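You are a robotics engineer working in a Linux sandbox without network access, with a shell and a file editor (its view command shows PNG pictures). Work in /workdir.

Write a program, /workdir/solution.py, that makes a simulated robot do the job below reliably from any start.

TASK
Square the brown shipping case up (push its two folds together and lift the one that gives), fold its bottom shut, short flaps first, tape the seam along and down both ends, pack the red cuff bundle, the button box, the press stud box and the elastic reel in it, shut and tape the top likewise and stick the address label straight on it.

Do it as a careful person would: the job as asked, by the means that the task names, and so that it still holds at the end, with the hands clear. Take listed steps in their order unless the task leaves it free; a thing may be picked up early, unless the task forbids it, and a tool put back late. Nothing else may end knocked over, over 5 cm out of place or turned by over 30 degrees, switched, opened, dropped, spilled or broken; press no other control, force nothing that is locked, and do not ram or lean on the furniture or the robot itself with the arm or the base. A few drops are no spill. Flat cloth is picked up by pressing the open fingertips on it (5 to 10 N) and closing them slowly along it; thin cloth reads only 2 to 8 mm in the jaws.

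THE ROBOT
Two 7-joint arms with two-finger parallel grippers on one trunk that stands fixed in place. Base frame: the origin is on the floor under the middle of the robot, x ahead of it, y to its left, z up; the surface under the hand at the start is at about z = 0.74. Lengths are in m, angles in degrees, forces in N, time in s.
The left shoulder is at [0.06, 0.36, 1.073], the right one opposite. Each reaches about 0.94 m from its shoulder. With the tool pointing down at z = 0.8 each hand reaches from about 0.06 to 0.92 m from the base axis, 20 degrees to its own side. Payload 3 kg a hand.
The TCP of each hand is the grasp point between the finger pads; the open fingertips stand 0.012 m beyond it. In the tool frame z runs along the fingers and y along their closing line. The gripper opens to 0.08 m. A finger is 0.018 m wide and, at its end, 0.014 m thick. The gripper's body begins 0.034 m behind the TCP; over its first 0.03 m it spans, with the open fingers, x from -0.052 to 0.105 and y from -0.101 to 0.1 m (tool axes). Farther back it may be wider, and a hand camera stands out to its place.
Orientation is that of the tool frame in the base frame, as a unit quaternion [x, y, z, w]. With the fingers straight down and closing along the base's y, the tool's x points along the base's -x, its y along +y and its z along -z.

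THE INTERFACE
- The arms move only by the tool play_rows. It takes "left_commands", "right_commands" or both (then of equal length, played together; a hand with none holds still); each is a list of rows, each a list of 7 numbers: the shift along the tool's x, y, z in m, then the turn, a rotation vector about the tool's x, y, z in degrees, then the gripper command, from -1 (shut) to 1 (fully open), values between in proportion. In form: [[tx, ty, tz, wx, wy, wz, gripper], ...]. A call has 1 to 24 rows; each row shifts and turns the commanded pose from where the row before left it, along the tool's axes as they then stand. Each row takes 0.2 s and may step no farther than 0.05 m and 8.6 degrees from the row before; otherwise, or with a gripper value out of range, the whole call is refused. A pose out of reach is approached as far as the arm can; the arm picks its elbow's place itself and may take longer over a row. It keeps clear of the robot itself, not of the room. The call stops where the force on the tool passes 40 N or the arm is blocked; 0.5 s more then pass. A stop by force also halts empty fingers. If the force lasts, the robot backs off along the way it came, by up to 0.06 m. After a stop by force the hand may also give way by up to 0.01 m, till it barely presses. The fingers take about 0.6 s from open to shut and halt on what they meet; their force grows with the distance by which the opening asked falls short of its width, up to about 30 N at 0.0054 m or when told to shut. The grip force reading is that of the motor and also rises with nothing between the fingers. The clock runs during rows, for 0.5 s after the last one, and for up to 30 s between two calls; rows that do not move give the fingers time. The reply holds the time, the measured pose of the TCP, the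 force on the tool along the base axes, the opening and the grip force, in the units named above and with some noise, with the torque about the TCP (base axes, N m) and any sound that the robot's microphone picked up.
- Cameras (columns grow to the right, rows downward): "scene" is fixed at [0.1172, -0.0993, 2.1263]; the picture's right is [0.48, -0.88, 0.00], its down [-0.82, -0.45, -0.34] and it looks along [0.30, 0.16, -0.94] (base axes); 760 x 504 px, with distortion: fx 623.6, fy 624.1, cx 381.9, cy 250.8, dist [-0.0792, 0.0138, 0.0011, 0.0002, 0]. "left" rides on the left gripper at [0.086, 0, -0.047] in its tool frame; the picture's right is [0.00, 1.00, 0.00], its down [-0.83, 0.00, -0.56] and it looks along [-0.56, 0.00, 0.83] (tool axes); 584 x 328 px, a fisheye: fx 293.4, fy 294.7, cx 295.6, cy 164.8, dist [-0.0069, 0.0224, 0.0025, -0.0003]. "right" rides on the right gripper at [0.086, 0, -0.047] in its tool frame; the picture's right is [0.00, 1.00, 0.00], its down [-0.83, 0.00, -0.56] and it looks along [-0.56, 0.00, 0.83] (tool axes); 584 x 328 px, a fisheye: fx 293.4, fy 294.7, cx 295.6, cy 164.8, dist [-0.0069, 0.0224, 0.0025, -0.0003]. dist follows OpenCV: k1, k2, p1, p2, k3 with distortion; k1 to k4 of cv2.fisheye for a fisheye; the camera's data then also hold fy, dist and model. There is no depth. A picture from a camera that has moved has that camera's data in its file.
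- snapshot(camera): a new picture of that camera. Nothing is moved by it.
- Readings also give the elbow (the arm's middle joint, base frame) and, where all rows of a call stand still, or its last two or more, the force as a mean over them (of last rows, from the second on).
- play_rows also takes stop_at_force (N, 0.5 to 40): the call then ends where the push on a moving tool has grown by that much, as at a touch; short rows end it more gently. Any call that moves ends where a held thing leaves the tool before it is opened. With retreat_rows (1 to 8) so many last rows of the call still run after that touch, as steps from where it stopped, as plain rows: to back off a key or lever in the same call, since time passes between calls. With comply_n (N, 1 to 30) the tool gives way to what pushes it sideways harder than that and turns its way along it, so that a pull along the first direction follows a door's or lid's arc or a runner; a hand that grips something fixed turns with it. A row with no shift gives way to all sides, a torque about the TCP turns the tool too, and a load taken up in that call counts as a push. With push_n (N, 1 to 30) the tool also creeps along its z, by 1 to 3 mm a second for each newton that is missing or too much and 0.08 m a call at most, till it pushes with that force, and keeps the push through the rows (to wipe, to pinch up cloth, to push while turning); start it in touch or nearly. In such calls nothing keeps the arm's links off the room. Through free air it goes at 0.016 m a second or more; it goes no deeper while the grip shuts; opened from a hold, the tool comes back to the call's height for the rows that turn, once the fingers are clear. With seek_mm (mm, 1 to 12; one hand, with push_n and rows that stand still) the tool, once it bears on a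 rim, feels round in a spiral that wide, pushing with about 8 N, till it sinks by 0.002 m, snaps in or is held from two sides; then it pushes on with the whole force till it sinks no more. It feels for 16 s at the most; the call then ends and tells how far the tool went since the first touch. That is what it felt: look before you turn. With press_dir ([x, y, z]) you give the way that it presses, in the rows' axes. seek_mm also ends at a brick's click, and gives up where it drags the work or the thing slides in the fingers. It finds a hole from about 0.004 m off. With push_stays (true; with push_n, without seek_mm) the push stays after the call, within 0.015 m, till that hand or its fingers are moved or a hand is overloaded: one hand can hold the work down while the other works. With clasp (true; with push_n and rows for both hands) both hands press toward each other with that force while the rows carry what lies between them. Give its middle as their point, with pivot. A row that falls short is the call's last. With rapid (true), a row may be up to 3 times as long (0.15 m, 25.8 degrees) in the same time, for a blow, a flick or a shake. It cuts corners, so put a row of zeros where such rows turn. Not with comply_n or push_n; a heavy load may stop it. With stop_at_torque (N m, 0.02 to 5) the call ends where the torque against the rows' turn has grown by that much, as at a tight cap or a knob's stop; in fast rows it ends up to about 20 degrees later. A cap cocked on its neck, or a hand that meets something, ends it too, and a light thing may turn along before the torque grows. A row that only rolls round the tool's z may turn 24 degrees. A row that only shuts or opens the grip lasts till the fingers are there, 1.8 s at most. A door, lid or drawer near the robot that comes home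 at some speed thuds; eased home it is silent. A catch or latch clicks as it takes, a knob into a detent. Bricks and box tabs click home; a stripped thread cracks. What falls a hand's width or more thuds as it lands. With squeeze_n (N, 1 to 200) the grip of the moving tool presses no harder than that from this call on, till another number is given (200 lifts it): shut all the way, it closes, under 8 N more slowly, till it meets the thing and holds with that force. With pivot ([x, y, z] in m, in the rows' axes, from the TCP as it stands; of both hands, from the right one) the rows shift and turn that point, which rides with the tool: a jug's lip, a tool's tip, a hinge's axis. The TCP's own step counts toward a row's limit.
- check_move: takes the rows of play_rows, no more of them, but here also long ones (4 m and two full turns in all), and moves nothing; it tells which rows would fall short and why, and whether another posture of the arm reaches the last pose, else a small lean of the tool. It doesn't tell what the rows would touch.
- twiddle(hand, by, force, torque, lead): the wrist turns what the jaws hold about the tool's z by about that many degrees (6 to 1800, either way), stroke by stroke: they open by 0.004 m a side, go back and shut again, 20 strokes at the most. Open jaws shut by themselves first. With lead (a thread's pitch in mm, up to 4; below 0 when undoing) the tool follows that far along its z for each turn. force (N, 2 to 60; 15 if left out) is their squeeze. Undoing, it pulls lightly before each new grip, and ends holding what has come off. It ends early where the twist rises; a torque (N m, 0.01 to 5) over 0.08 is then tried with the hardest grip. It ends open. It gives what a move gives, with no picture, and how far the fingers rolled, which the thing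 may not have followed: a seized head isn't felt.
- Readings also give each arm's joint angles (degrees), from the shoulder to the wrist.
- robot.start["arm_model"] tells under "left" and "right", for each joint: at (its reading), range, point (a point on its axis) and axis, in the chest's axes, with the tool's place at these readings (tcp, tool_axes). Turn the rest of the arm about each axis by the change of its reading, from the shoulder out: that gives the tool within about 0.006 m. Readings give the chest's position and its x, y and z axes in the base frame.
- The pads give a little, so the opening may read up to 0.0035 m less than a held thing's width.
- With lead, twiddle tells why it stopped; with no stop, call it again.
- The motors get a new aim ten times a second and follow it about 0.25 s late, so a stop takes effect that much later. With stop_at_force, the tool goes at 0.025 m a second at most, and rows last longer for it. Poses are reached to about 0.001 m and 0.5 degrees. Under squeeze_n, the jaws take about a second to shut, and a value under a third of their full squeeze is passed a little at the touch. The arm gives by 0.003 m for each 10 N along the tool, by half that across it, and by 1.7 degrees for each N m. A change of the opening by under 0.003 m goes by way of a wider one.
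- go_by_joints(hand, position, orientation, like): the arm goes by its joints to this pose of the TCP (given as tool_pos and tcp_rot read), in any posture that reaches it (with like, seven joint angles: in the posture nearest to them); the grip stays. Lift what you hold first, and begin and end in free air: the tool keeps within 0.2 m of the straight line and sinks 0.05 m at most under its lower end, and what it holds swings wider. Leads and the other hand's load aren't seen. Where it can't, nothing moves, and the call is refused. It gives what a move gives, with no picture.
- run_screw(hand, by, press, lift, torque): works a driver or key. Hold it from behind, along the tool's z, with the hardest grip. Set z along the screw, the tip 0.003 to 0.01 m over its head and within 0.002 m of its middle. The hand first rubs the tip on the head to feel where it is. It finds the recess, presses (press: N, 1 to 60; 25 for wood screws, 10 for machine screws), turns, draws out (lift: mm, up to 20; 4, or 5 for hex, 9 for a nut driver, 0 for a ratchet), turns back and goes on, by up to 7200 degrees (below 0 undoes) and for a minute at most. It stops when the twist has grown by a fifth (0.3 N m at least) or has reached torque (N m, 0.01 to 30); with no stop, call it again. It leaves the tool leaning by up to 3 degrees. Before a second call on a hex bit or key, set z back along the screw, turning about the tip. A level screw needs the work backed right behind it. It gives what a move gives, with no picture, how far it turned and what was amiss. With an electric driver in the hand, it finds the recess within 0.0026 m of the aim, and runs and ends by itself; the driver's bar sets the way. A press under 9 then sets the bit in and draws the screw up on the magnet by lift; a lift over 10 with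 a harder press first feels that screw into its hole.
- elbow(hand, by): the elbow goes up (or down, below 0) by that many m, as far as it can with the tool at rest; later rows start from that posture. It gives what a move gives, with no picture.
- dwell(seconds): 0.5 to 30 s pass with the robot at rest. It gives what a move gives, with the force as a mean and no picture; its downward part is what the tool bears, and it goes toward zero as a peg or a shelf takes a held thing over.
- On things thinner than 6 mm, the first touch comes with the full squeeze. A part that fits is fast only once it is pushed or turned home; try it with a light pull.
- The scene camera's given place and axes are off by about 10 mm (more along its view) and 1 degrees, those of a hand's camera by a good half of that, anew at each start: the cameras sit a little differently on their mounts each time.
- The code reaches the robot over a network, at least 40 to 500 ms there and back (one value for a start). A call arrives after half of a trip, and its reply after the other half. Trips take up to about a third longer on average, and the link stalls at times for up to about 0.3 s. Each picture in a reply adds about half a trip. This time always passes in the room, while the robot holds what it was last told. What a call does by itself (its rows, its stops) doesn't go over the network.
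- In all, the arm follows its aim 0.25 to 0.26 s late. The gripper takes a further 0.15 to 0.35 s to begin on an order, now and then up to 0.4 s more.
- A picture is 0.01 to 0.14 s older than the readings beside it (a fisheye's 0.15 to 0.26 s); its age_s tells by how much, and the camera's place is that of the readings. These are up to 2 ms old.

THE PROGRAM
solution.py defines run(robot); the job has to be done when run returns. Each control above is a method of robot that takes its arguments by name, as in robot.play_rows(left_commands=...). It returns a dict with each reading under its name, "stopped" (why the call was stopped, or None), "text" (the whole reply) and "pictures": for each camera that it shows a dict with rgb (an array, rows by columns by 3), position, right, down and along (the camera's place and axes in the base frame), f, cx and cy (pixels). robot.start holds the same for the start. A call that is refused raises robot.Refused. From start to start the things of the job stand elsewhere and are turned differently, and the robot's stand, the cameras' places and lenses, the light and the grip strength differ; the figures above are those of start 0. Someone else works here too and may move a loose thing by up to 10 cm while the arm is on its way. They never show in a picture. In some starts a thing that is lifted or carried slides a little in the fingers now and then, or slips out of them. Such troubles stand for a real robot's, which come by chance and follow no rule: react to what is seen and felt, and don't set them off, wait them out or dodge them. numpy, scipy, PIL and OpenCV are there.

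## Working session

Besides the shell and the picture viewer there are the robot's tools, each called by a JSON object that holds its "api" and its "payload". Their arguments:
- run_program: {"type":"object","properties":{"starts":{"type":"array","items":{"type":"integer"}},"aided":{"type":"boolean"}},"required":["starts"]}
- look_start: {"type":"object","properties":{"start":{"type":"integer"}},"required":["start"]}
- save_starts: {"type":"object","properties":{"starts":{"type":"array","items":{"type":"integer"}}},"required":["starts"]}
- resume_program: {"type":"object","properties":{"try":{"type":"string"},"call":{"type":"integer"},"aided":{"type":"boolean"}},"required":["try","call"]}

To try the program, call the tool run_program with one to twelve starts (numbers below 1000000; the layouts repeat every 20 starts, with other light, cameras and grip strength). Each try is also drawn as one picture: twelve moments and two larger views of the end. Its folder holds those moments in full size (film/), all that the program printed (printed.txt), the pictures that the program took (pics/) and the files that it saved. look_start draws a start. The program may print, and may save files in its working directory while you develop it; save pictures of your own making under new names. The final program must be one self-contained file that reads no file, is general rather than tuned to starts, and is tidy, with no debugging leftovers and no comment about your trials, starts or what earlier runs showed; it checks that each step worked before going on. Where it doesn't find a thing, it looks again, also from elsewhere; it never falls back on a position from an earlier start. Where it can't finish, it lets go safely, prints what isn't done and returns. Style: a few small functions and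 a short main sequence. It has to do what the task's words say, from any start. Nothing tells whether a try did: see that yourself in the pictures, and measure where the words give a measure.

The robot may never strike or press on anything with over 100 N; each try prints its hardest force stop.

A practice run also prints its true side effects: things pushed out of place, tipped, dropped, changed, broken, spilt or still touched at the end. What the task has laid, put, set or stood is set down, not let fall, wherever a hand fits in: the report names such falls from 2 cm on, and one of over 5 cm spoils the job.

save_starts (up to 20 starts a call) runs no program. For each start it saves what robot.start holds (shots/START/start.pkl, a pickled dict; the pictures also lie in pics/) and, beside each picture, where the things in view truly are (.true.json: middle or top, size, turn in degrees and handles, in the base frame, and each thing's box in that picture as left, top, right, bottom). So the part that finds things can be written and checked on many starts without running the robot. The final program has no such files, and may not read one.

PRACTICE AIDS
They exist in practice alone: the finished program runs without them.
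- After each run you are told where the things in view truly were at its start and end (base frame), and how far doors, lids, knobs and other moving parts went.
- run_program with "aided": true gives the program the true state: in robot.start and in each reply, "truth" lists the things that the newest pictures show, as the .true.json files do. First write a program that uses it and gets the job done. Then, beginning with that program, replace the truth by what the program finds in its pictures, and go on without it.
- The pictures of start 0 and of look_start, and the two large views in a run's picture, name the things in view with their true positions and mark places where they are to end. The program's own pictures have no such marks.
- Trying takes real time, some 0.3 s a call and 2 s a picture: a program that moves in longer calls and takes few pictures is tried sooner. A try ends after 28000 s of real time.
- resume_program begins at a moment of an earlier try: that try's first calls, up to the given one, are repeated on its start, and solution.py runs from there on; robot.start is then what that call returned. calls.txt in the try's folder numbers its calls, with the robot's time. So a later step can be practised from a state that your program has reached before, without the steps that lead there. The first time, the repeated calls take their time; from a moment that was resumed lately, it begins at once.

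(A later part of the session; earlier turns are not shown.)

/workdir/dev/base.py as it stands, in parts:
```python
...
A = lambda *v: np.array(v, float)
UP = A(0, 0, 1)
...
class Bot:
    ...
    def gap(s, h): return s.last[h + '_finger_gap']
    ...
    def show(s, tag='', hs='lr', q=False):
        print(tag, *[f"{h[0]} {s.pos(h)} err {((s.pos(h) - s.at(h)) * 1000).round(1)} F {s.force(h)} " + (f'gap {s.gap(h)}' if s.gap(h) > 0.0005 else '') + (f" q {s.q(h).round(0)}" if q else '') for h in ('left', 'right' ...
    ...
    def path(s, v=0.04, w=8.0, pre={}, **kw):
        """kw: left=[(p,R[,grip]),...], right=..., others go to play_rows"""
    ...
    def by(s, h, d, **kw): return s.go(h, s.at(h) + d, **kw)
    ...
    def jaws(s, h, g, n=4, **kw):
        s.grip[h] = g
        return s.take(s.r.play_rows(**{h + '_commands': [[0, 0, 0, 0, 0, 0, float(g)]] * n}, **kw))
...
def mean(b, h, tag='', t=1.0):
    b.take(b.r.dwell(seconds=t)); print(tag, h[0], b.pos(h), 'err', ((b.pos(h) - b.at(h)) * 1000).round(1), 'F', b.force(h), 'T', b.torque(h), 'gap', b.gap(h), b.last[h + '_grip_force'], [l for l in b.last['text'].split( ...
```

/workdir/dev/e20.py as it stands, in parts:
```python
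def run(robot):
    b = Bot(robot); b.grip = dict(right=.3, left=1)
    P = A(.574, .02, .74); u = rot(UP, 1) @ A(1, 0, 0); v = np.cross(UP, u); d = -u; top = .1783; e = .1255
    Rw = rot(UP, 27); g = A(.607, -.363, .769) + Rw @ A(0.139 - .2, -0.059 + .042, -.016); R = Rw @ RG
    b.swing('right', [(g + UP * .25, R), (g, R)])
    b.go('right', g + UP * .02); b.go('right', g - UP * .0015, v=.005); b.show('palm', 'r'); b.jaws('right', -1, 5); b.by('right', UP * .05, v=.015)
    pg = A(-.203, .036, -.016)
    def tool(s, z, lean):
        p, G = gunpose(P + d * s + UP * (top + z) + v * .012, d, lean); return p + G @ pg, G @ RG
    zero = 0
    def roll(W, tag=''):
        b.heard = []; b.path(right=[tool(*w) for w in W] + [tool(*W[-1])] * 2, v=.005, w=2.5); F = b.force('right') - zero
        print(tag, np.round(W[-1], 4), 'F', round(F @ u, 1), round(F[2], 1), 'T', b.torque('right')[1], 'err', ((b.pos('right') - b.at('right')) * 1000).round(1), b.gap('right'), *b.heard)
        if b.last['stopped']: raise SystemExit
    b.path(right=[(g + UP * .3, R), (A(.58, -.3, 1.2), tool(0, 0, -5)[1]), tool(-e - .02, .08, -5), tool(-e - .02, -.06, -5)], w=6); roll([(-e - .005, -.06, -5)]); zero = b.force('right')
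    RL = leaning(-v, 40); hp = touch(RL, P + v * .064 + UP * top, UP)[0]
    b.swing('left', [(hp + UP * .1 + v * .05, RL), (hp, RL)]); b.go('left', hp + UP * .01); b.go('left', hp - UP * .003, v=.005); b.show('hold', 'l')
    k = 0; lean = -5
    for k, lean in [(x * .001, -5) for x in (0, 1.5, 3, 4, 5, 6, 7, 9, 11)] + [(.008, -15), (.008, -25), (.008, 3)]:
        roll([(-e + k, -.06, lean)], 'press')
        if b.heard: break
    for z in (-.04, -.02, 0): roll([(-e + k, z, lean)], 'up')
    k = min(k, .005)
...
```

View /workdir/runs/039_start15/film.png

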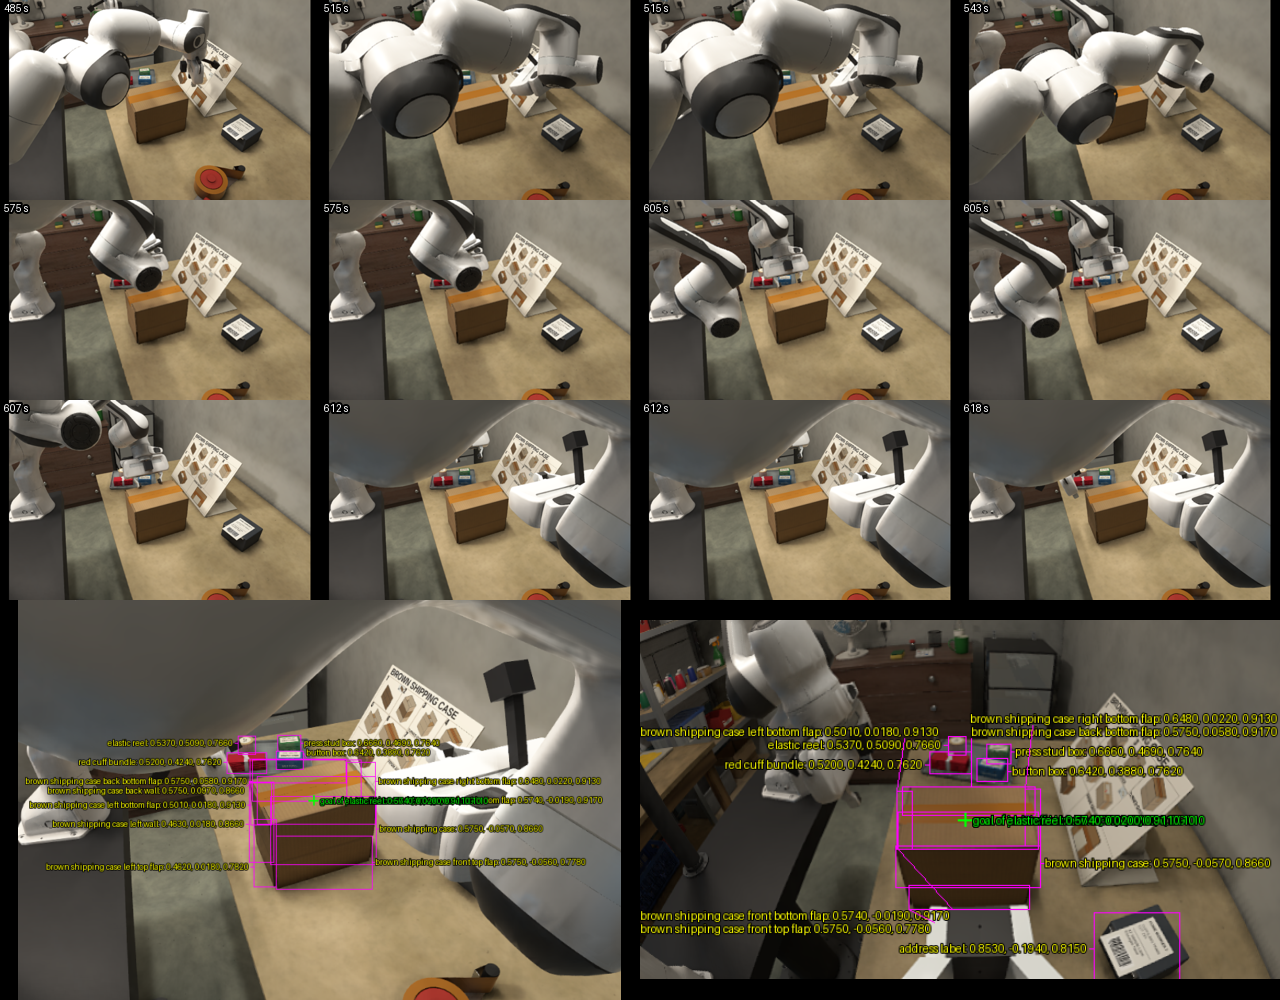

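```bash
cd /workdir; sed -n 232,250p runs/039_start15/calls.txt; cat runs/039_start15/printed.txt | head; cat dev/e18.py; cat runs/037_start15/log.txt | head -30
```

```text
232 484.7 s play_rows
233 484.9 s snapshot
234 486.4 s play_rows
235 490.4 s go_by_joints
236 492.2 s play_rows
237 493.9 s play_rows
238 495.0 s play_rows
239 496.4 s play_rows
240 498.5 s play_rows
241 504.0 s play_rows
242 509.5 s play_rows
243 515.0 s play_rows
244 520.4 s play_rows
245 522.3 s play_rows
246 525.6 s go_by_joints
247 526.9 s play_rows
248 528.2 s play_rows
249 529.6 s play_rows
250 530.9 s play_rows
def run(robot):
    b = Bot(robot); b.grip = dict(right=1, left=1)
    P0 = A(.549, -.005, .74); P = A(.571, .02, .74); cp = lambda P, yaw, off: clasp_pose(P, yaw, .08, off)
    both(b, [cp(P0 + UP * .1, -45, .03), cp(P0, -45, .015)]); both(b, [cp(P0, -45, -.005)], v=.004); b.show('clasp')
    both(b, [cp(P0 + (P - P0) * t + UP * .004 * (t < 1), -45 + 45 * t, -.005) for t in np.linspace(0, 1, 10)], v=.01, w=3); b.show('turned')
    both(b, [cp(P, 0, .02)], v=.004); both(b, [cp(P + UP * .2, 0, .1)]); tr(b)
    b.swing('left', [(A(.5, .42, 1.12), DOWN)])
    Rw = rot(UP, 27); g = A(.607, -.363, .769) + Rw @ A(0.139 - .2, -0.059 + .042, -.014); b.grip['right'] = .3; R = Rw @ RG; print(R[:, 0])
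    b.swing('right', [(g + UP * .3, R), (g, R)])
    b.go('right', g + UP * .03); b.go('right', g - UP * .004, v=.004, stop_at_force=6); b.show('touch', 'r'); g[2] = b.pos('right')[2]; b.go('right', g - UP * .001); mean(b, 'right', 'palm')
    b.jaws('right', -1, 8); mean(b, 'right', 'gripped'); gun(b); b.by('right', UP * .1, v=.01); b.by('right', UP * .25, v=.03); gun(b)
    try: tape(b, P, A(1, 0, 0), .1046, A(-.203, .036, g[2] - .769))
    except SystemExit: return
    b.swing('left', [(A(.5, .42, 1.12), DOWN)])
    b.path(right=[(A(.58, -.3, 1.2), b.cmd['right'][1]), (g + UP * .3, R), (g + UP * .025, R)], w=5); gun(b)
    b.go('right', g - UP * .005, v=.004, stop_at_force=4); b.jaws('right', .3); b.by('right', UP * .3); gun(b)
clasp l [0.612  0.061  0.8309] err [ 2.1  5.1 -0.4] F [ 7.2  7.1 -1.2] gap 0.0798 r [ 0.4856 -0.0696  0.83  ] err [-2.5 -3.7 -1.3] F [-8.5 -8.   1. ] gap 0.08 
turned l [0.5707 0.1112 0.832 ] err [-0.3  5.1  0.7] F [-1.3  7.6  1.7] gap 0.0797 r [ 0.5709 -0.0706  0.8319] err [-0.1 -4.5  0.6] F [-1.2 -8.   3.3] gap 0.08 
  case [0.571, -0.057, 0.792] yaw 180.0 tilt 90; ftf=32.3 batf=37.8 baw=90.1 rtf=85.7 ltf=85.6
   swing l 42 [ -3. -20.  -5. 132.  -2.  67.  -6.]
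[-0.8876 -0.4523 -0.0872]
   swing r 34 [-12.  -9.   6. 132.   5.  52. -36.]
touch r [ 0.56   -0.4059  0.753 ] err [-0.4 -0.1  2. ] F [-0.2  2.6  3.7] gap 0.0521 
palm r [ 0.5601 -0.406   0.753 ] err [-0.3 -0.2  1. ] F [-0.6 -0.3  2.4] T [ 0.04  0.07 -0.01] gap 0.0521 0.1 []
gripped r [ 0.5605 -0.4057  0.7531] err [0.1 0.1 1.1] F [-1.1 -0.1  3. ] T [-0.01 -0.02 -0.02] gap 0.0218 22.9 []
  gun in tool [-0.062  0.017 -0.011] case [0.571, -0.057, 0.792] 180.0 90
  gun in tool [-0.062  0.018 -0.009] case [0.571, -0.057, 0.792] 180.0 90
ready [] [ 0.2 -0.5 -4.1] T [0.07 0.1  0.03] err [-1.9 -3.1  3.3] [ 0.  -0.2  0.2] 0.0218
 l [0.5003 0.4198 1.1196] err [ 0.3 -0.2 -0.4] F [ 0.2 -0.6  0.2] gap 0.0798 q [ -3. -20.  -4. 132.  -2.  68.  -6.] r [0.7682 0.0329 0.997 ] err [-1.9 -3.1  3.3] F [ 0.2 -0.5 -4.1] gap 0.0218 q [ 8. 52. 14. 72. 85. 68. 61.] 
  gun in tool [-0.062  0.017 -0.01 ] case [0.571, -0.057, 0.792] 180.0 90
   swing l 40 [ 23.  -4.  17. 130. -18.  40.  53.]
   press left  0.0/-4.9:11.2 3.0/-2.9:15.3
near [] [ 0.7 -0.1 -0.5] T [ 0.05  0.05 -0.06] err [-2.7 -3.2  2.6] [-0.  -0.3  0.1] 0.0218
   press right  0.0/2.7:0.3 1.3/2.8:-0.3 2.8/4.8:0.4 4.0/5.8:-0.1 5.5/6.9:2.2 6.0/7.4:2.5 6.4/7.4:2.0 7.0/8.6:3.4
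on [] [ 3.2 -0.6 -0.1] T [ 0.03 -0.58  0.03] err [-1.6 -2.4  3.4] [-0.3 -0.9  0.3] 0.022
up [] [ 0.4 -0.3  0. ] T [ 0.04 -0.1   0.02] err [-0.7 -1.7  2.7] [-0.2 -0.   0.2] 0.022
corner [] [ 1.2 -0.9  0.7] T [0.06 0.06 0.06] err [-0.8 -1.5  2.1] [-0.2  0.   0.2] 0.0219
   press right  0.0/-2.2:-0.1 3.0/0.5:-0.2 rip 6.0/2.0:6.7 6.9/2.1:8.1
top [] [ 1.5 -0.7  8.7] T [-0.12 -0.1   0.03] err [-0.7 -1.2  4.8] [-0.3 -0.2 -0.2] 0.0219
   press right  0.0/-4.8:8.7 1.3/-4.8:11.1
  gun in tool [-0.063  0.017 -0.01 ] case [0.571, -0.057, 0.792] 180.0 90
   press left  0.0/-0.0:3.4 3.0/0.2:11.9 5.4/0.3:17.5
top ['heard: rip, rip'] [ 2.  -0.5  8.9] T [-0.1  -0.12 -0.02] err [-1.1 -1.5  4.9] [-0.3 -0.6 -0.1] 0.0219
top ['heard: rip, rip, rip'] [-0.2 -0.7  7.6] T [-0.06 -0.14 -0.03] err [-0.6 -1.8  4. ] [-0.3 -0.5  0.2] 0.0219
top ['heard: rip'] [ 1.3 -1.   3.2] T [-0.03 -0.09 -0.02] err [-2.  -2.   3.6] [-0.3 -0.  -0.1] 0.0218
   press right  0.0/-3.7:3.3 0.7/-3.2:7.0 -0.1/-3.3:2.9 0.7/-3.0:5.8
```

```bash
cd /workdir; python3 mont.py v/a.png 2 1 runs/039_start15/film/00_485s.png runs/039_start15/film/01_515s.png; cat runs/039_start15/printed.txt; cat mont.py an.py k2.py k5.py; cat dev/e13e.py dev/e13d.py
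```

```text
import sys
from PIL import Image
def mont(files,out,cols=2,scale=1.0,crop=None):
    ims=[Image.open(f).convert('RGB') for f in files]
    if crop: ims=[i.crop(crop) for i in ims]
    ims=[i.resize((int(i.width*scale),int(i.height*scale)),Image.LANCZOS) for i in ims]
    w=max(i.width for i in ims);h=max(i.height for i in ims)
    W=Image.new('RGB',(w*cols,h*((len(ims)+cols-1)//cols)))
    for k,i in enumerate(ims): W.paste(i,((k%cols)*w,(k//cols)*h))
    W.save(out)
if __name__=='__main__':
    mont(sys.argv[4:],sys.argv[1],int(sys.argv[2]),float(sys.argv[3]))
exec(open('/workdir/dev/base.py').read()); exec(open('/workdir/dev/cam.py').read())
from PIL import Image
def load(f):
    p=json.load(open(f+'.json')); p['rgb']=np.array(Image.open(f+'.png').convert('RGB')); return p
def grid(im,w,h,res,step=0.01):
    im=im.copy(); o=im.copy()
    for k in range(-50,50):
        x=int(round((k*step+w/2)/res)); y=int(round((k*step+h/2)/res)); c=(0,255,255) if k%5==0 else (90,160,160)
        cv2.line(o,(x,0),(x,im.shape[0]),c,1); cv2.line(o,(0,y),(im.shape[1],y),c,1)
    return cv2.addWeighted(im,0.7,o,0.3,0)
def save(im,f): Image.fromarray(im).save(f)
exec(open('/workdir/dev/kin.py').read())
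from builtins import print
S0=pickle.load(open('/workdir/shots/0/start.pkl','rb'))
ARM={h:Arm(S0['arm_model'][h],A(0,0,1.073)) for h in ('left','right')}
exec(open('/workdir/an.py').read())
import sys
print(ARM['right'].lim.round(2).tolist()); print(ARM['right'].pt, ARM['right'].q0, ARM['right'].p0)
HAND = np.array([[0, y, -0.068, 0.036] for y in (-0.07, -0.035, 0, 0.035, 0.07)] + [[0.093, 0, -0.064, 0.026], [-0.03, 0, -0.06, 0.028], [0, 0, -0.12, 0.05], [0, 0, -0.17, 0.05], [0, 0, -0.01, 0.02]])
def spheres(h, q):
    p, R, pts, axs = ARM[h].fk(q)
    S = [np.c_[p + HAND[:, :3] @ R.T, HAND[:, 3]]]
    sh, el, wr = pts[1], pts[3], pts[5]
    j7 = p - R[:, 2] * 0.215
    S.append([[*(el + (wr - el) * t), r] for t, r in ((0, .095), (.25, .075), (.5, .075), (.75, .08), (1, .085))])
    S.append([[*(sh + (el - sh) * t), .085] for t in (0, .33, .66)] + [[*j7, .06], [*(j7 - R[:, 2] * 0.04), .055]])
    return np.vstack(S)
GUN = np.array([[0, 0, 0, .028], [-.04, .03, 0, .035], [-.107, .058, 0, .062], [-.2, .036, 0, .02], [-.24, .036, 0, .02], [-.28, .036, 0, .02]])
def clear(a, b): return (np.linalg.norm(a[:, None, :3] - b[None, :, :3], axis=2) - a[:, None, 3] - b[None, :, 3]).min()
pg = A(-0.18, 0.036, -0.004)
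def tapepath(c, d, top):
    W = [(-.125, top - .055, -50), (-.125, top, -45), (-.113, top + .012, -20), (-.05, top + .012, 10), (0.04, top + .012, 10), (.113, top + .012, 35), (.125, top, 55), (.125, top - .05, 60), (.125, top - .05, 35)]
    out = []
    for s, z, lean in W:
        p, G = gunpose(c + d * s + UP * z, d, lean); out.append((p + G @ pg, G @ DOWN, np.c_[p + GUN[:, :3] @ G.T, GUN[:, 3]]))
    return out
rng = np.random.default_rng(0)
def track(h, poses, tries=8):
    best = (-99, None); arm = ARM[h]
    for k in range(tries):
        q = arm.lim.mean(1) + (rng.random(7) - .5) * (arm.lim[:, 1] - arm.lim[:, 0]) * 0.6; q[1] = abs(q[1]) * .5; q[0] *= .4; q[2] *= .3
        Q = []; m = 99
        for P in poses:
            q, e = arm.ik(P[0], P[1], q, pull=0.15)
            if e > 2e-3 or (Q and np.abs(q - Q[-1]).max() > 1.3): m = -99; break
            Q.append(q); m = min(m, arm.margin(q))
        if m > best[0]: best = (m, Q)
    return best
if __name__ == '__main__':
  for th in (0, 30, 45, 60, 75, 90, 110):
    d = A(-cosd(th), sind(th), 0) if 0 else A(-np.cos(np.radians(th)), np.sin(np.radians(th)), 0)
    s = f'{th:4d}'
    for c in ((.44, 0), (.52, -.15), (.52, .1), (.68, -.08)):
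        for top in (.105, .178):
            m, Q = track('right', tapepath(A(*c, .74), d, top)); s += f' {m:5.0f}'
    print(s, np.degrees(Q[0]).round() if Q else '', np.degrees(Q[-2]).round() if Q else '')
exec(open('/workdir/an.py').read()); exec(open('/workdir/dev/ik.py').read()); exec(open('/workdir/dev/steps.py').read())
pg = A(-0.185, 0.036, -0.004)
def tapepath(c, d, top, Rg=DOWN, a0=-5, a1=52):
    e=.1255
    W = [(-e, top - .055, a0), (-e, top, a0), (-.113, top + .012, a0), (-.05, top + .012, 5), (0.04, top + .012, 10), (.113, top + .012, 25), (e, top, a1 - 5), (e, top - .05, a1), (e, top - .05, 30)]
    out = []
    for s, z, lean in W:
        p, G = gunpose(c + d * s + UP * z, d, lean); out.append((p + G @ pg, G @ Rg))
    return out
GR = {'tail 0': DOWN, 'tail 12': rot(A(0, 1, 0), -12) @ DOWN, 'nose 22': rot(A(0, 1, 0), -22) @ rot(UP, 180) @ DOWN}
if __name__ == '__main__':
 for name, Rg in GR.items():
  print(name, '  P= (.42,-.1) (.42,.1) (.52,-.15) (.52,.1) (.6,0) (.66,-.1) (.66,.1)')
  for th in (-60,-45,-30, -15, 0, 15, 30, 45, 60, 75, 90):
    d = A(-cosd(th), sind(th), 0); s = f'{th:4d}'
    for c in ((.42, -.1),(.42,.1), (.52, -.15), (.52, .1), (.6, 0), (.66, -.1),(.66,.1)):
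        s+=' |'
        for top in (.105, .178):
            m, Q = best_postures('right', tapepath(A(*c, .74), d, top, Rg)); s += f' {m:3.0f}'
            if c == (.52, .1) and top == .105: q = Q
    print(s, *(() if q is None else (np.degrees(q[0]).round().astype(int), np.degrees(q[-4]).round().astype(int))))
def run(robot):
    b = Bot(robot); b.grip = dict(right=-1, left=1)
    b.swing('left', [(A(.5, .42, 1.12), DOWN)])
    R = rot(UP, 27) @ DOWN
    b.go('right', A(.579, -.397, .79), R); b.go('right', A(.579, -.397, .76), v=.004, stop_at_force=4); b.show(); b.jaws('right', .3); b.by('right', UP * .3); gun(b)
    R = frame(-UP, x=A(1, -.3, 0)); b.swing('right', [(A(.66, -.05, 1.1), R), (A(.72, 0, 1.), R)]); b.go('right', A(.72, .02, 1.)); b.snap('right')
    b.go('right', A(.74, .02, .95)); b.snap('right'); b.by('right', UP * .15)
def run(robot):
    b = Bot(robot); b.grip = dict(right=-1, left=1)
    b.path(right=[tool(e - .004, top - .05, 42), tool(e + .04, top - .04, 42), tool(e + .04, top + .1, 30)], v=.01, w=3); print(said(b)); gun(b)
    b.by('left', UP * .1); gun(b)
    b.path(right=[(A(.58, -.3, 1.2), tool(0, 0, 0)[1]), (A(.55, -.37, 1.1), rot(UP, 27) @ DOWN)], w=5); gun(b)
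    C = P + UP * top
    for T, al, hint in ((C - u * .11 - UP * .02, u - UP * .8, UP), (C + u * .11 - UP * .02, -u * .8 - v * .5 - UP * .8, UP)):
        p, R = b.look('left', T, al, .2, hint)
        b.path(left=[(b.at('left') * A(1, 1, 0) + UP * 1.15, b.cmd['left'][1])])
        try:
            b.swing('left', [(p * A(1, 1, 0) + UP * 1.15, R), (p, R)]); b.go('left', p); b.snap('left')
        except robot.Refused as x: print(x)
    print(b.truth.keys())
```

View /workdir/v/a.png

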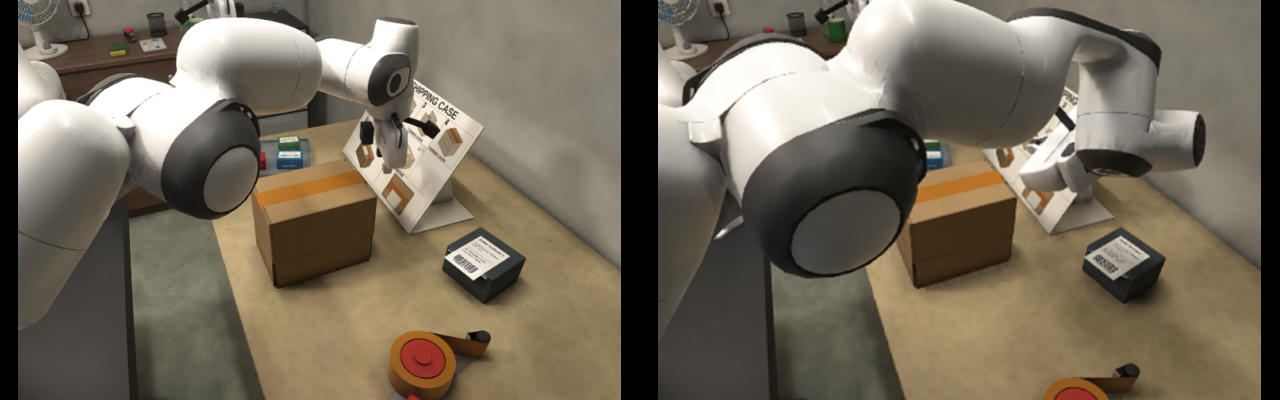

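```bash
cd /workdir
python3 - <<'E'
s=open('dev/e20.py').read()
s=s.replace("b.jaws('right', -1, 5); b.by('right', UP * .05, v=.015)","b.jaws('right', -1, 8); b.show('shut', 'r'); b.by('right', UP * .04, v=.008); mean(b, 'right', 'lifted'); b.by('right', UP * .1, v=.02); mean(b, 'right', 'lifted')\n    if b.gap('right') < .015: return")
s=s.replace("    b.path(right=[(g + UP * .3, R), (A(.58","    b.path(right=[(g + UP * .3, R), (A(.58")
s=s.replace("if b.last['stopped']: raise SystemExit","if b.last['stopped'] or b.gap('right') < .015: raise SystemExit")
open('dev/e20.py','w').write(s)
E
cat dev/base.py dev/ik.py dev/steps.py dev/e20.py > solution.py
```

```text
(no output)
```

{"api": "resume_program", "payload": {"try": "030", "call": 234, "aided": true}}

```text
refused: try: one of 035_start15, 036_start15, 037_start15, 038_start27, 038_start22, 038_start20, 038_start26, 038_start24, 038_start25, 038_start21, 038_start23, 039_start15
```

```bash
cd /workdir; ./lg
```

```text
   swing r 34 [ -9.  -5.   3. 136.   4.  45. -36.]
palm r [ 0.5612 -0.4061  0.7532] err [ 0.8 -0.3  1.7] F [-2.4 -1.9  6.6] gap 0.0514 
   !! ['stopped in row 8 (right hand): the held thing left the tool; the commanded pose is now the measured one']
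 [-0.1305 -0.06   -5.    ] F -0.5 0.7 T -0.01 err [ 1.2  0.3 -4.6] 0.0
   swing l 46 [  73.    3.  -59.  127.   54.   54. -109.]
hold l [0.573  0.0918 0.9338] err [0.3 0.1 3.5] F [ 0.7 -0.1  9. ] gap 0.0798 
press [-0.1255 -0.06   -5.    ] F 0.4 -0.5 T 0.0 err [ 1.6  0.4 -3.8] 0.0
press [-0.124 -0.06  -5.   ] F 0.5 -0.3 T 0.04 err [ 1.5  0.1 -3.9] 0.0
press [-0.1225 -0.06   -5.    ] F 0.5 -0.3 T 0.02 err [ 2.3  0.4 -3.7] 0.0
press [-0.1215 -0.06   -5.    ] F 0.6 -0.3 T 0.03 err [ 1.2  0.2 -3.6] 0.0
press [-0.1205 -0.06   -5.    ] F 1.2 -1.2 T 0.0 err [ 1.1  0.2 -3.8] 0.0
press [-0.1195 -0.06   -5.    ] F 1.0 -1.1 T 0.01 err [ 1.7 -0.4 -4.4] 0.0
press [-0.1185 -0.06   -5.    ] F 0.0 0.0 T 0.04 err [ 1.3 -0.5 -3.9] 0.0
press [-0.1165 -0.06   -5.    ] F 0.3 -0.6 T -0.01 err [ 1.6 -1.4 -4.6] 0.0
press [-0.1145 -0.06   -5.    ] F -0.2 -0.7 T -0.02 err [ 1.4 -1.3 -3.8] 0.0
press [ -0.1175  -0.06   -15.    ] F 0.3 -0.4 T 0.03 err [ 1.7 -0.1 -4.5] 0.0
press [ -0.1175  -0.06   -25.    ] F 0.5 -0.6 T 0.01 err [ 1.2 -0.3 -4.8] 0.0
press [-0.1175 -0.06    3.    ] F 0.6 -0.5 T 0.01 err [ 1.7 -1.  -3.8] 0.0
up [-0.1175 -0.04    3.    ] F 0.1 -1.5 T 0.01 err [ 1.4  0.1 -3.8] 0.0
up [-0.1175 -0.02    3.    ] F 0.5 0.2 T -0.02 err [ 2.   0.8 -3.6] 0.0
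up [-0.1175  0.      3.    ] F 0.6 -0.9 T -0.01 err [ 2.4  0.4 -3.6] 0.0
corner [-0.1196  0.0045  3.    ] F -0.4 -0.3 T 0.03 err [ 2.3  0.7 -3.4] 0.0
corner [-0.117   0.0078  3.    ] F 0.1 -0.3 T -0.02 err [ 2.4  0.3 -3.2] 0.0
corner [-0.1135  0.009   3.    ] F 0.6 -1.3 T -0.01 err [ 2.3  0.7 -3.4] 0.0
top [-0.09   0.009  0.   ] F 0.7 -0.4 T 0.01 err [ 2.1  0.1 -2.5] 0.0
top [-0.06   0.009  5.   ] F 1.3 -1.0 T -0.03 err [ 1.6  0.6 -2. ] 0.0
top [ 0.     0.009 10.   ] F 0.6 -0.5 T 0.01 err [ 2.4  0.2 -1.5] 0.0
top [ 0.07   0.009 20.   ] F 1.4 -0.4 T 0.0 err [ 1.9 -0.3 -0.3] 0.0
top [ 0.1135  0.009  35.    ] F 0.5 -1.3 T 0.0 err [2.5 0.1 1.4] 0.0
corner [ 0.1175  0.0078 41.3333] F 0.3 -0.5 T -0.01 err [2.1 0.6 1.7] 0.0
corner [ 0.1204  0.0045 47.6667] F -0.2 -1.1 T 0.02 err [2.1 1.6 1.9] 0.0
corner [ 0.1215  0.     54.    ] F 0.6 -0.5 T -0.01 err [2.1 1.2 1.8] 0.0
down [ 0.1205 -0.02   54.    ] F 1.0 -0.7 T 0.05 err [2.1 0.5 2.2] 0.0
down [ 0.1205 -0.045  54.    ] F 0.4 0.2 T -0.03 err [ 1.4 -0.8  3.4] 0.0
down [ 0.1205 -0.068  54.    ] F 0.7 -0.3 T -0.02 err [1.1 0.1 3.8] 0.0
cut [ 0.1205 -0.068  48.    ] F 0.3 -0.8 T 0.01 err [1.7 0.5 2.4] 0.0
cut [ 0.1205 -0.068  45.    ] F 0.7 0.2 T 0.0 err [1.7 1.4 1.8] 0.0
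cut [ 0.1205 -0.068  42.    ] F 0.1 0.3 T -0.03 err [1.7 0.9 2.3] 0.0
cut [ 0.1205 -0.068  39.    ] F 1.1 -0.6 T -0.04 err [1.3 1.2 1.5] 0.0
cut [ 0.1205 -0.068  36.    ] F 1.4 -0.3 T -0.02 err [1.4 1.4 1.7] 0.0
away [ 0.1555 -0.06   42.    ] F 0.7 0.2 T 0.0 err [1.5 1.  2.7] 0.0
[]
 
 
   swing l 30 [ 38. -18.  10. 137. -13.  50.  56.]
```

{"api": "resume_program", "payload": {"try": "039_start15", "call": 234, "aided": true}}

```text
start 15: the program ran to its end; ended at 610 s after 57 calls; force stops 1, the hardest at 40 N; side effects: parcel gun is still touched; picture: runs/040_start15/film.png
truly, at the start (base frame, m): brown shipping case middle [0.522, 0.045, 0.742], turned -101.0 degrees; red cuff bundle middle [0.52, 0.424, 0.762], turned 75.0 degrees; brown shipping case inside top [0.478, 0.053, 0.818], turned -101.0 degrees; button box middle [0.642, 0.388, 0.762], turned 159.0 degrees; press stud box middle [0.666, 0.469, 0.764], turned 167.0 degrees; elastic reel middle [0.537, 0.509, 0.766], turned 73.0 degrees; address label middle [0.853, -0.194, 0.815], turned -78.0 degrees; brown shipping case back bottom flap middle [0.407, -0.086, 0.751], turned to 0.0 degrees (shut 90.0, open 0.0); brown shipping case right bottom flap middle [0.404, -0.121, 0.744], turned to -0.0 degrees (shut 90.0, open 0.0); brown shipping case back wall middle [0.494, -0.102, 0.751], turned to 178.0 degrees (shut 90.0, open 0.0); brown shipping case right wall middle [0.487, -0.137, 0.744], turned to 2.0 degrees (shut 90.0, open 0.0); brown shipping case front bottom flap middle [0.435, 0.062, 0.742], turned to 0.0 degrees (shut 90.0, open 0.0); brown shipping case left bottom flap middle [0.445, 0.095, 0.748], turned to 0.0 degrees (shut 90.0, open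 0.0); brown shipping case left wall middle [0.529, 0.08, 0.748], turned to 2.0 degrees (shut 90.0, open 0.0); brown shipping case back top flap middle [0.581, -0.119, 0.751], turned to 0.0 degrees (shut 90.0, open 0.0); grey trims tray middle [0.587, 0.448, 0.748], turned 73.0 degrees
truly, at the end (base frame, m): brown shipping case middle [0.654, -0.035, 0.866], turned 21.0 degrees; red cuff bundle middle [0.52, 0.424, 0.762], turned 75.0 degrees; brown shipping case inside top [0.627, 0.036, 0.911], turned 21.0 degrees; button box middle [0.642, 0.388, 0.762], turned 159.0 degrees; press stud box middle [0.666, 0.469, 0.764], turned 167.0 degrees; elastic reel middle [0.537, 0.509, 0.766], turned 73.0 degrees; address label middle [0.853, -0.194, 0.815], turned -78.0 degrees; red tape gun middle [0.601, -0.36, 1.139], turned -126.0 degrees; brown shipping case left bottom flap middle [0.559, 0.01, 0.913], turned to 89.7 degrees (shut 90.0, open 0.0); brown shipping case left wall middle [0.524, -0.003, 0.866], turned to 89.0 degrees (shut 90.0, open 0.0); brown shipping case back bottom flap middle [0.615, 0.073, 0.917], turned to 90.0 degrees (shut 90.0, open 0.0); brown shipping case left top flap middle [0.523, -0.003, 0.782], turned to -0.9 degrees (shut 90.0, open 0.0); brown shipping case front bottom flap middle [0.641, 0.0, 0.917], turned to 90.0 degrees (shut 90.0, open 0.0); brown shipping case back wall middle [0.602, 0.109, 0.866], turned to 91.0 degrees (shut 90.0, open 0.0); brown shipping case back top flap middle [0.601, 0.109, 0.778], turned to -0.7 degrees (shut 90.0, open 0.0); brown shipping case front top flap middle [0.654, -0.034, 0.778], turned to 1.8 degrees (shut 90.0, open 0.0)
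truly, parts that move: brown shipping case back bottom flap turns from 90 (shut) to 0 (open) degrees: 0 at the start, 0 to 90.1 on the way, 90 at the end; brown shipping case right bottom flap turns from 90 (shut) to 0 (open) degrees: -0 at the start, -0 to 89.9 on the way, 89.7 at the end; brown shipping case back wall turns from 90 (shut) to 0 (open) degrees: 178 at the start, 90.9 to 178 on the way, 91 at the end; brown shipping case right wall turns from 90 (shut) to 0 (open) degrees: 2 at the start, 2 to 89.1 on the way, 89 at the end; brown shipping case front bottom flap turns from 90 (shut) to 0 (open) degrees: 0 at the start, 0 to 90.2 on the way, 90 at the end; brown shipping case left bottom flap turns from 90 (shut) to 0 (open) degrees: 0 at the start, 0 to 89.9 on the way, 89.7 at the end; brown shipping case left wall turns from 90 (shut) to 0 (open) degrees: 2 at the start, 2 to 89.1 on the way, 89 at the end; brown shipping case back top flap turns from 90 (shut) to 0 (open) degrees: 0 at the start, -7.6 to 0.5 on the way, -0.7 at the end
```

```bash
cd /workdir; ./lg
```

```text
   swing r 34 [ -9.  -5.   3. 136.   4.  45. -36.]
palm r [ 0.5612 -0.4061  0.7532] err [ 0.8 -0.3  1.7] F [-2.4 -1.9  6.6] gap 0.0514 
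shut r [ 0.5617 -0.406   0.7529] err [ 1.3 -0.2  1.4] F [ 0.4 -0.4  0.1] gap 0.0242 stopped in row 1 (right hand): the force on the tool passed 
lifted r [ 0.5622 -0.4059  0.792 ] err [ 1.8 -0.1  0.5] F [ 0.6  0.3 -3.2] T [-0.16  0.06 -0.01] gap 0.0224 22.6 []
lifted r [ 0.5615 -0.4058  0.8922] err [1.1 0.  0.7] F [ 0.  -0.9 -4.2] T [-0.22  0.28  0.02] gap 0.0224 22.3 []
 [-0.1305 -0.06   -5.    ] F 0.0 -2.8 T 0.04 err [ 2.4 -1.   0. ] 0.0219
   swing l 46 [  73.    3.  -59.  127.   54.   54. -109.]
hold l [0.573  0.0914 0.9339] err [ 0.3 -0.3  3.6] F [0.6 0.2 9.4] gap 0.0797 
press [-0.1255 -0.06   -5.    ] F -0.3 -1.4 T 0.04 err [ 3.  -1.7 -0.3] 0.0219
press [-0.124 -0.06  -5.   ] F 0.3 -1.6 T 0.07 err [ 3.5 -1.2 -0.2] 0.0219
press [-0.1225 -0.06   -5.    ] F -0.2 -0.5 T 0.07 err [ 3.  -0.7  0. ] 0.0219
press [-0.1215 -0.06   -5.    ] F 0.4 -2.0 T 0.07 err [ 3.1 -0.1  0.3] 0.0219
press [-0.1205 -0.06   -5.    ] F 1.2 -1.7 T -0.16 err [ 3.7  0.1 -0.1] 0.0219
press [-0.1195 -0.06   -5.    ] F 1.5 -1.2 T -0.31 err [ 3.6 -0.5  0.3] 0.0218
press [-0.1185 -0.06   -5.    ] F 1.7 -2.0 T -0.38 err [3.9 0.  0.5] 0.0218
press [-0.1165 -0.06   -5.    ] F 3.4 -1.8 T -0.58 err [ 3.9 -0.8  1.4] 0.0218
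press [-0.1145 -0.06   -5.    ] F 2.8 0.3 T -0.63 err [ 4.6 -0.8  1.5] 0.0222
press [ -0.1175  -0.06   -15.    ] F 0.5 -1.0 T -0.11 err [ 3.  -1.5  0.3] 0.0223
press [ -0.1175  -0.06   -25.    ] F 1.6 -0.9 T -0.27 err [3.2 0.2 0.2] 0.0223
press [-0.1175 -0.06    3.    ] F 3.1 -1.3 T -0.48 err [ 3.1 -0.8  0.4] 0.0223
up [-0.1175 -0.04    3.    ] F 3.5 -1.6 T -0.44 err [ 3.3 -0.5  0.6] 0.0223
up [-0.1175 -0.02    3.    ] F 3.4 -1.0 T -0.49 err [3.2 0.3 0.6] 0.0223
up [-0.1175  0.      3.    ] F 1.5 -1.4 T -0.11 err [3.1 0.8 0.5] 0.0223
corner [-0.1196  0.0045  3.    ] F -0.7 -2.5 T 0.12 err [2.7 0.3 0.3] 0.0222
corner [-0.117   0.0078  3.    ] F -0.4 -1.3 T 0.11 err [3.4 0.7 0.5] 0.0222
corner [-0.1135  0.009   3.    ] F 0.6 -1.4 T 0.09 err [3.9 0.3 0.4] 0.0222
top [-0.09   0.009  0.   ] F 3.2 2.3 T -0.24 err [ 5.  -0.5  2.5] 0.0222
top [-0.06   0.009  5.   ] F 4.1 5.4 T -0.53 err [ 4.7 -0.8  3.1] 0.0222
top [ 0.     0.009 10.   ] F 4.3 -1.9 T -0.7 err [ 4.3 -0.8 -0.4] 0.0272
top [ 0.07   0.009 20.   ] F 1.1 4.1 T -0.17 err [3.4 0.3 3.3] 0.0229
top [ 0.1135  0.009  35.    ] F 1.0 1.9 T -0.13 err [3.5 0.  3.6] 0.022
corner [ 0.1175  0.0078 41.3333] F -2.6 5.1 T -0.04 err [3.3 0.3 4.2] 0.0219
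corner [ 0.1204  0.0045 47.6667] F -2.1 3.6 T 0.13 err [2.2 1.  4. ] 0.0219
corner [ 0.1215  0.     54.    ] F -7.1 9.2 T -0.06 err [1.9 1.5 6.7] 0.0219
down [ 0.1205 -0.02   54.    ] F -10.7 13.9 T -0.62 err [0.4 2.6 8.2] 0.0234
down [ 0.1205 -0.045  54.    ] F -10.4 11.4 T -0.84 err [0.1 2.4 7. ] 0.0266
down [ 0.1205 -0.068  54.    ] F -7.9 9.5 T -1.0 err [1.4 1.2 6.7] 0.0294 rip
cut [ 0.1205 -0.068  48.    ] F -8.2 11.6 T -1.02 err [0.1 1.2 7.1] 0.0301
cut [ 0.1205 -0.068  45.    ] F -9.5 10.8 T -0.93 err [0.2 2.2 7.2] 0.0304
cut [ 0.1205 -0.068  42.    ] F -8.3 13.0 T -1.02 err [0.7 2.6 6.8] 0.0305
cut [ 0.1205 -0.068  39.    ] F -11.4 17.0 T -1.24 err [0.4 2.7 8.3] 0.0306
cut [ 0.1205 -0.068  36.    ] F -10.9 18.5 T -1.51 err [0.4 2.4 9.4] 0.0306
away [ 0.1555 -0.06   42.    ] F -0.9 -1.6 T 0.27 err [3.1 1.8 3.8] 0.0247 snap
[]
  gun in tool [-0.063  0.011 -0.008] case [0.655, -0.036, 0.866] 21.0 90 90.0 90.0
  gun in tool [-0.063  0.017 -0.008] case [0.654, -0.035, 0.866] 21.0 90 90.0 90.0
   swing l 30 [ 38. -18.  10. 137. -13.  50.  56.]
```

```bash
cd /workdir; ls runs/040_start15/film runs/040_start15/pics; python3 mont.py v/a.png 2 1 runs/040_start15/film/0[4-9]*.png runs/040_start15/pics/*left.png; cat runs/027_start15/log.txt runs/028_start15/log.txt runs/029_start15/log.txt| cut -c1-200; tail -16 runs/037_start15/log.txt | cut -c1-200
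```

```text
runs/040_start15/film:
00_485s.png
01_512s.png
02_512s.png
03_542s.png
04_542s.png
05_571s.png
06_571s.png
07_599s.png
08_599s.png
09_603s.png
10_603s.png
11_610s.png

runs/040_start15/pics:
340_scene.json
340_scene.png
343_scene.json
343_scene.png
346_left.json
346_left.png
now l [0.5016 0.0177 0.9368] err [0. 0. 0.] F [-1.  0.  9.] T [0.05 0.04 0.03] gap 0.0696 0.0 []
hold l [0.5017 0.0179 0.9328] err [-0.2 -1.9  7.1] F [-2.  -0.1 23.1] T [ 0.28  0.17 -0.02] gap 0.0691 0.2 []
press ["right joints allow a turn about the tool's z of: [60.0, -270.0]", 'heard: rip']
    r [0.7441 0.023  1.0456] err [ 0.5 -0.8  0.1] F [ 3.7  0.6 -3.5] T [ 0.05 -0.61 -0.09] gap 0.0221 23.4 []
  gun in tool [-0.037  0.018 -0.004] case [0.571, -0.058, 0.866] 0.0 90 90.3 90.3
up ["right joints allow a turn about the tool's z of: [50.0, -270.0]"]
    r [0.7443 0.0226 1.07  ] err [ 0.7 -1.2 -0.5] F [ 2.8  0.3 -3.8] T [ 0.01 -0.49 -0.03] gap 0.022 23.3 []
  gun in tool [-0.038  0.018 -0.003] case [0.571, -0.058, 0.866] 0.0 90 90.3 90.3
up ["right joints allow a turn about the tool's z of: [50.0, -270.0]"]
    r [0.7431 0.0231 1.0952] err [-0.5 -0.7 -0.3] F [ 3.4  0.1 -2.8] T [ 0.03 -0.33  0.  ] gap 0.022 23.2 []
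  gun in tool [-0.038  0.018 -0.003] case [0.571, -0.058, 0.866] 0.0 90 90.3 90.3
corner ["right joints allow a turn about the tool's z of: [50.0, -270.0]"]
    r [0.7371 0.0241 1.1043] err [ 1.   0.3 -0.2] F [ 0.4 -0.5 -3.7] T [-0.01  0.04  0.03] gap 0.0217 22.8 []
  gun in tool [-0.038  0.018 -0.003] case [0.571, -0.058, 0.866] 0.0 90 90.3 90.3
top ["right joints allow a turn about the tool's z of: [60.0, -260.0]", 'heard: rip, rip']
    r [0.6978 0.024  1.1094] err [0.8 0.2 1.1] F [ 0.1  0.2 -0.5] T [0.03 0.13 0.02] gap 0.0217 23.3 []
  gun in tool [-0.038  0.018 -0.004] case [0.572, -0.058, 0.866] 0.0 90 90.3 90.3
top ["right joints allow a turn about the tool's z of: [70.0, -250.0]", 'heard: rip']
    r [0.651  0.0245 1.1119] err [-0.1  0.7  1.2] F [-0.1  0.  -0.3] T [0.   0.15 0.  ] gap 0.0217 22.9 []
  gun in tool [-0.038  0.017 -0.003] case [0.572, -0.058, 0.866] 0.0 90 90.3 90.3
top ["right joints allow a turn about the tool's z of: [80.0, -240.0]", 'heard: rip']
    r [0.6148 0.0248 1.1128] err [-0.2  1.   2. ] F [0.7 0.2 3.1] T [ 0.05  0.03 -0.01] gap 0.0217 22.8 []
  gun in tool [-0.038  0.017 -0.003] case [0.572, -0.058, 0.866] 0.0 90 90.3 90.3
  gun in tool [-0.038  0.017 -0.003] case [0.572, -0.058, 0.866] 0.0 90 90.3 90.3
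press [] [ -7.  20.  31. 112.  97.  67.  38.]
    r [0.6147 0.024  1.1129] err [-0.3  0.2  4.1] F [-0.8  0.6 10.9] T [-0.05  0.34  0.  ] gap 0.0221 23.1 []
  gun in tool [-0.038  0.017 -0.003] case [0.572, -0.058, 0.866] 0.0 90 90.3 90.3
  gun in tool [-0.039  0.018 -0.003] case [0.572, -0.057, 0.866] 0.0 90 90.3 90.3
   !! ['stopped in row 6 (left hand): the force on the tool passed its limit at 43 N (the readings are from after the stop); the commanded pose is now the measured one']
hold l [0.573  0.0879 0.9339] err [0.  0.2 0. ] F [-0.7  0.   5.3] T [-0.02  0.03  0.03] gap 0.0799 0.0 []
top ['heard: rip, rip, rip'] [ -8.   9.  32. 125. 103.  70.  34.]
    r [0.5453 0.0236 1.1128] err [ 0.3 -0.2  2. ] F [ 1.3 -0.3  5.6] T [-0.09 -0.06  0.01] gap 0.022 23.0 []
  gun in tool [-0.038  0.017 -0.004] case [0.572, -0.058, 0.866] 0.0 90 90.3 90.3
top ['heard: rip, rip, rip'] [ -7.  -5.  34. 140. 111.  74.  21.]
    r [0.4633 0.0231 1.1098] err [ 0.4 -0.7  1.1] F [ 0.7 -0.2  3.5] T [-0.07 -0.22 -0.01] gap 0.0221 23.2 []
  gun in tool [-0.037  0.018 -0.003] case [0.572, -0.058, 0.866] 0.0 90 90.3 90.3
top ['heard: rip'] [ -3. -16.  35. 153. 119.  77.   5.]
    r [0.3829 0.023  1.0942] err [-0.3 -0.8 -1. ] F [-1.7  0.1 -1.2] T [-0.01  0.41 -0.04] gap 0.0219 22.9 []
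  gun in tool [-0.038  0.018 -0.003] case [0.572, -0.058, 0.866] 0.0 90 90.3 90.3
corner [] [ -1. -20.  40. 161. 127.  79. -17.]
    r [0.3288 0.0231 1.057 ] err [-0.7 -0.7 -1.1] F [-0.5  0.4 -3.7] T [0.02 0.29 0.  ] gap 0.0219 23.0 []
  gun in tool [-0.038  0.017 -0.004] case [0.572, -0.058, 0.866] 0.0 90 90.3 90.3
down ['heard: rip'] [ -3. -14.  40. 161. 126.  79. -22.]
    r [0.3288 0.0227 1.0321] err [-0.7 -1.1 -1. ] F [-0.5  0.1 -4.2] T [ 0.    0.49 -0.03] gap 0.0219 23.0 []
  gun in tool [-0.038  0.017 -0.004] case [0.573, -0.057, 0.866] 0.0 90 90.2 90.3
down [] [ -4.  -8.  41. 160. 125.  79. -28.]
    r [0.3291 0.0221 1.0061] err [-0.4 -1.7 -2. ] F [-1.7  0.4 -4.5] T [ 0.04  0.52 -0.04] gap 0.0219 23.5 []
  gun in tool [-0.038  0.017 -0.004] case [0.574, -0.057, 0.866] 0.0 90 90.2 90.3
cut 45 [] [ -4.  -8.  39. 158. 124.  78. -18.]
    r [0.3468 0.0227 1.0197] err [-0.7 -1.1 -2. ] F [-1.7  0.5 -4.3] T [ 0.    0.45 -0.03] gap 0.0219 22.7 []
  gun in tool [-0.038  0.017 -0.004] case [0.574, -0.057, 0.866] 0.0 90 90.2 90.3
cut 40 ['heard: snap'] [ -5.  -8.  38. 156. 122.  78. -12.]
    r [0.3605 0.0224 1.0289] err [-0.7 -1.4 -1.2] F [-2.2 -0.8 -4.7] T [ 0.04  0.61 -0.07] gap 0.022 23.1 []
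  gun in tool [-0.039  0.017 -0.004] case [0.575, -0.057, 0.866] 1.0 90 90.2 90.3
cut 35 [] [ -5.  -7.  38. 154. 120.  77.  -5.]
    r [0.3742 0.0235 1.0365] err [-1.5 -0.3 -0.7] F [-3.6  0.5 -2.8] T [ 0.    0.65 -0.04] gap 0.0221 23.2 []
  gun in tool [-0.038  0.017 -0.004] case [0.575, -0.057, 0.866] 1.0 90 90.2 90.2
cut 30 [] [ -6.  -5.  37. 151. 118.  76.   1.]
    r [0.3906 0.0231 1.0419] err [-0.1 -0.7 -1.2] F [-3.9 -1.2 -2.2] T [-0.02  0.74  0.05] gap 0.0226 23.0 []
  gun in tool [-0.039  0.016 -0.003] case [0.577, -0.057, 0.866] 1.0 90 90.1 90.2
cut 25 [] [ -6.  -4.  36. 149. 116.  76.   6.]
    r [0.4047 0.0238 1.0483] err [-1.4  0.   0.7] F [-6.6 -1.4  0.2] T [0.04 0.71 0.06] gap 0.0226 22.4 []
  gun in tool [-0.038  0.016 -0.004] case [0.58, -0.056, 0.866] 2.0 90 90.1 90.2
cut 20 [] [ -6.  -2.  35. 147. 115.  75.  12.]
    r [0.4197 0.0238 1.0523] err [-2.2  0.   1.6] F [-7.4  0.2  4.9] T [0.05 0.74 0.08] gap 0.0228 23.1 []
  gun in tool [-0.039  0.015 -0.003] case [0.581, -0.056, 0.866] 2.0 90 90.1 90.2
[]
  gun in tool [-0.038  0.016 -0.004] case [0.575, -0.057, 0.866] 1.0 90 90.1 90.2
  gun in tool [-0.038  0.016 -0.003] case [0.575, -0.057, 0.866] 1.0 90 90.1 90.2
  gun in tool [-0.038  0.017 -0.003] case [0.575, -0.057, 0.866] 1.0 90 90.1 90.2
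   swing l 29 [ 50. -20.  -1. 132. -16.  58.  56.]
   swing l -99 None
it found no way there; nothing moved
dict_keys(['brown shipping case', 'red cuff bundle', 'brown shipping case inside', 'button box', 'press stud box', 'elastic reel', 'address label', 'red tape gun', 'brown shipping case back bottom fla
   press right  0.0/-3.7:3.3 0.7/-3.2:7.0 -0.1/-3.3:2.9 0.7/-3.0:5.8
corner [] [-0.7 -0.6  0. ] T [ 0.05  0.33 -0.02] err [-1.3 -2.7  4. ] [-0.   0.1 -0.1] 0.0218
   press right  0.0/-1.3:0.2 1.5/0.6:-0.3 3.2/2.1:-0.2 4.9/3.4:1.4 6.0/4.2:1.6 6.9/5.5:2.2 7.6/5.7:0.9 8.9/6.1:1.4 9.9/7.6:2.5 10.5/8.4:0.7
down -0.03 [] [-1.9  0.2  0.6] T [0.09 0.67 0.  ] err [-1.7 -2.9  2.9] [ 0.1  0.7 -0.2] 0.0224
down -0.05 [] [-0.7 -1.  -0.2] T [ 0.06  0.56 -0.02] err [-2.1 -2.   2.6] [ 0.1  0.5 -0.2] 0.0224
down -0.065 [] [-1.5 -0.4  0.4] T [ 0.08  0.58 -0.04] err [-2.  -2.7  2.5] [ 0.   0.4 -0.1] 0.0224
down -0.074 [] [-0.9  0.3 -0.1] T [ 0.06  0.41 -0.04] err [-2.2 -2.2  2.6] [ 0.   0.4 -0.1] 0.0224
cut 48 [] [-2.1  0.2 -0.1] T [ 0.05  0.62 -0.07] err [-2.6 -1.8  2.7] [-0.1  0.1 -0.1] 0.0224
cut 45 [] [-6.6  0.9  2.7] T [ 0.08  0.73 -0.02] err [-4.1 -1.6  3. ] [0.  0.1 0.1] 0.0225
cut 42 [] [-8.9 -0.4  5.6] T [ 0.01  0.78 -0.03] err [-5.  -1.6  3.9] [-0.1  0.   0.5] 0.0231
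cut 39 [] [-12.3  -1.    9.3] T [ 0.03  0.7  -0.02] err [-6.  -1.3  4.3] [-0.   0.3  0.2] 0.0233
cut 36 [] [-13.1  -0.7  11.4] T [ 0.05  0.69 -0.04] err [-5.6 -0.5  6. ] [0.  0.2 0.4] 0.0245
away [] [ 0.2  0.  -0.6] T [ 0.05  0.22 -0.03] err [-2.4 -1.3  1.7] [-0.1 -0.3  0.1] 0.0247
   swing l 42 [ -3. -20.  -5. 132.  -2.  67.  -6.]
  gun in tool [-0.062  0.017 -0.006] case [0.573, -0.057, 0.792] -180.0 90
  gun in tool [-0.031  0.017  0.292] case [0.573, -0.057, 0.792] -180.0 90
```

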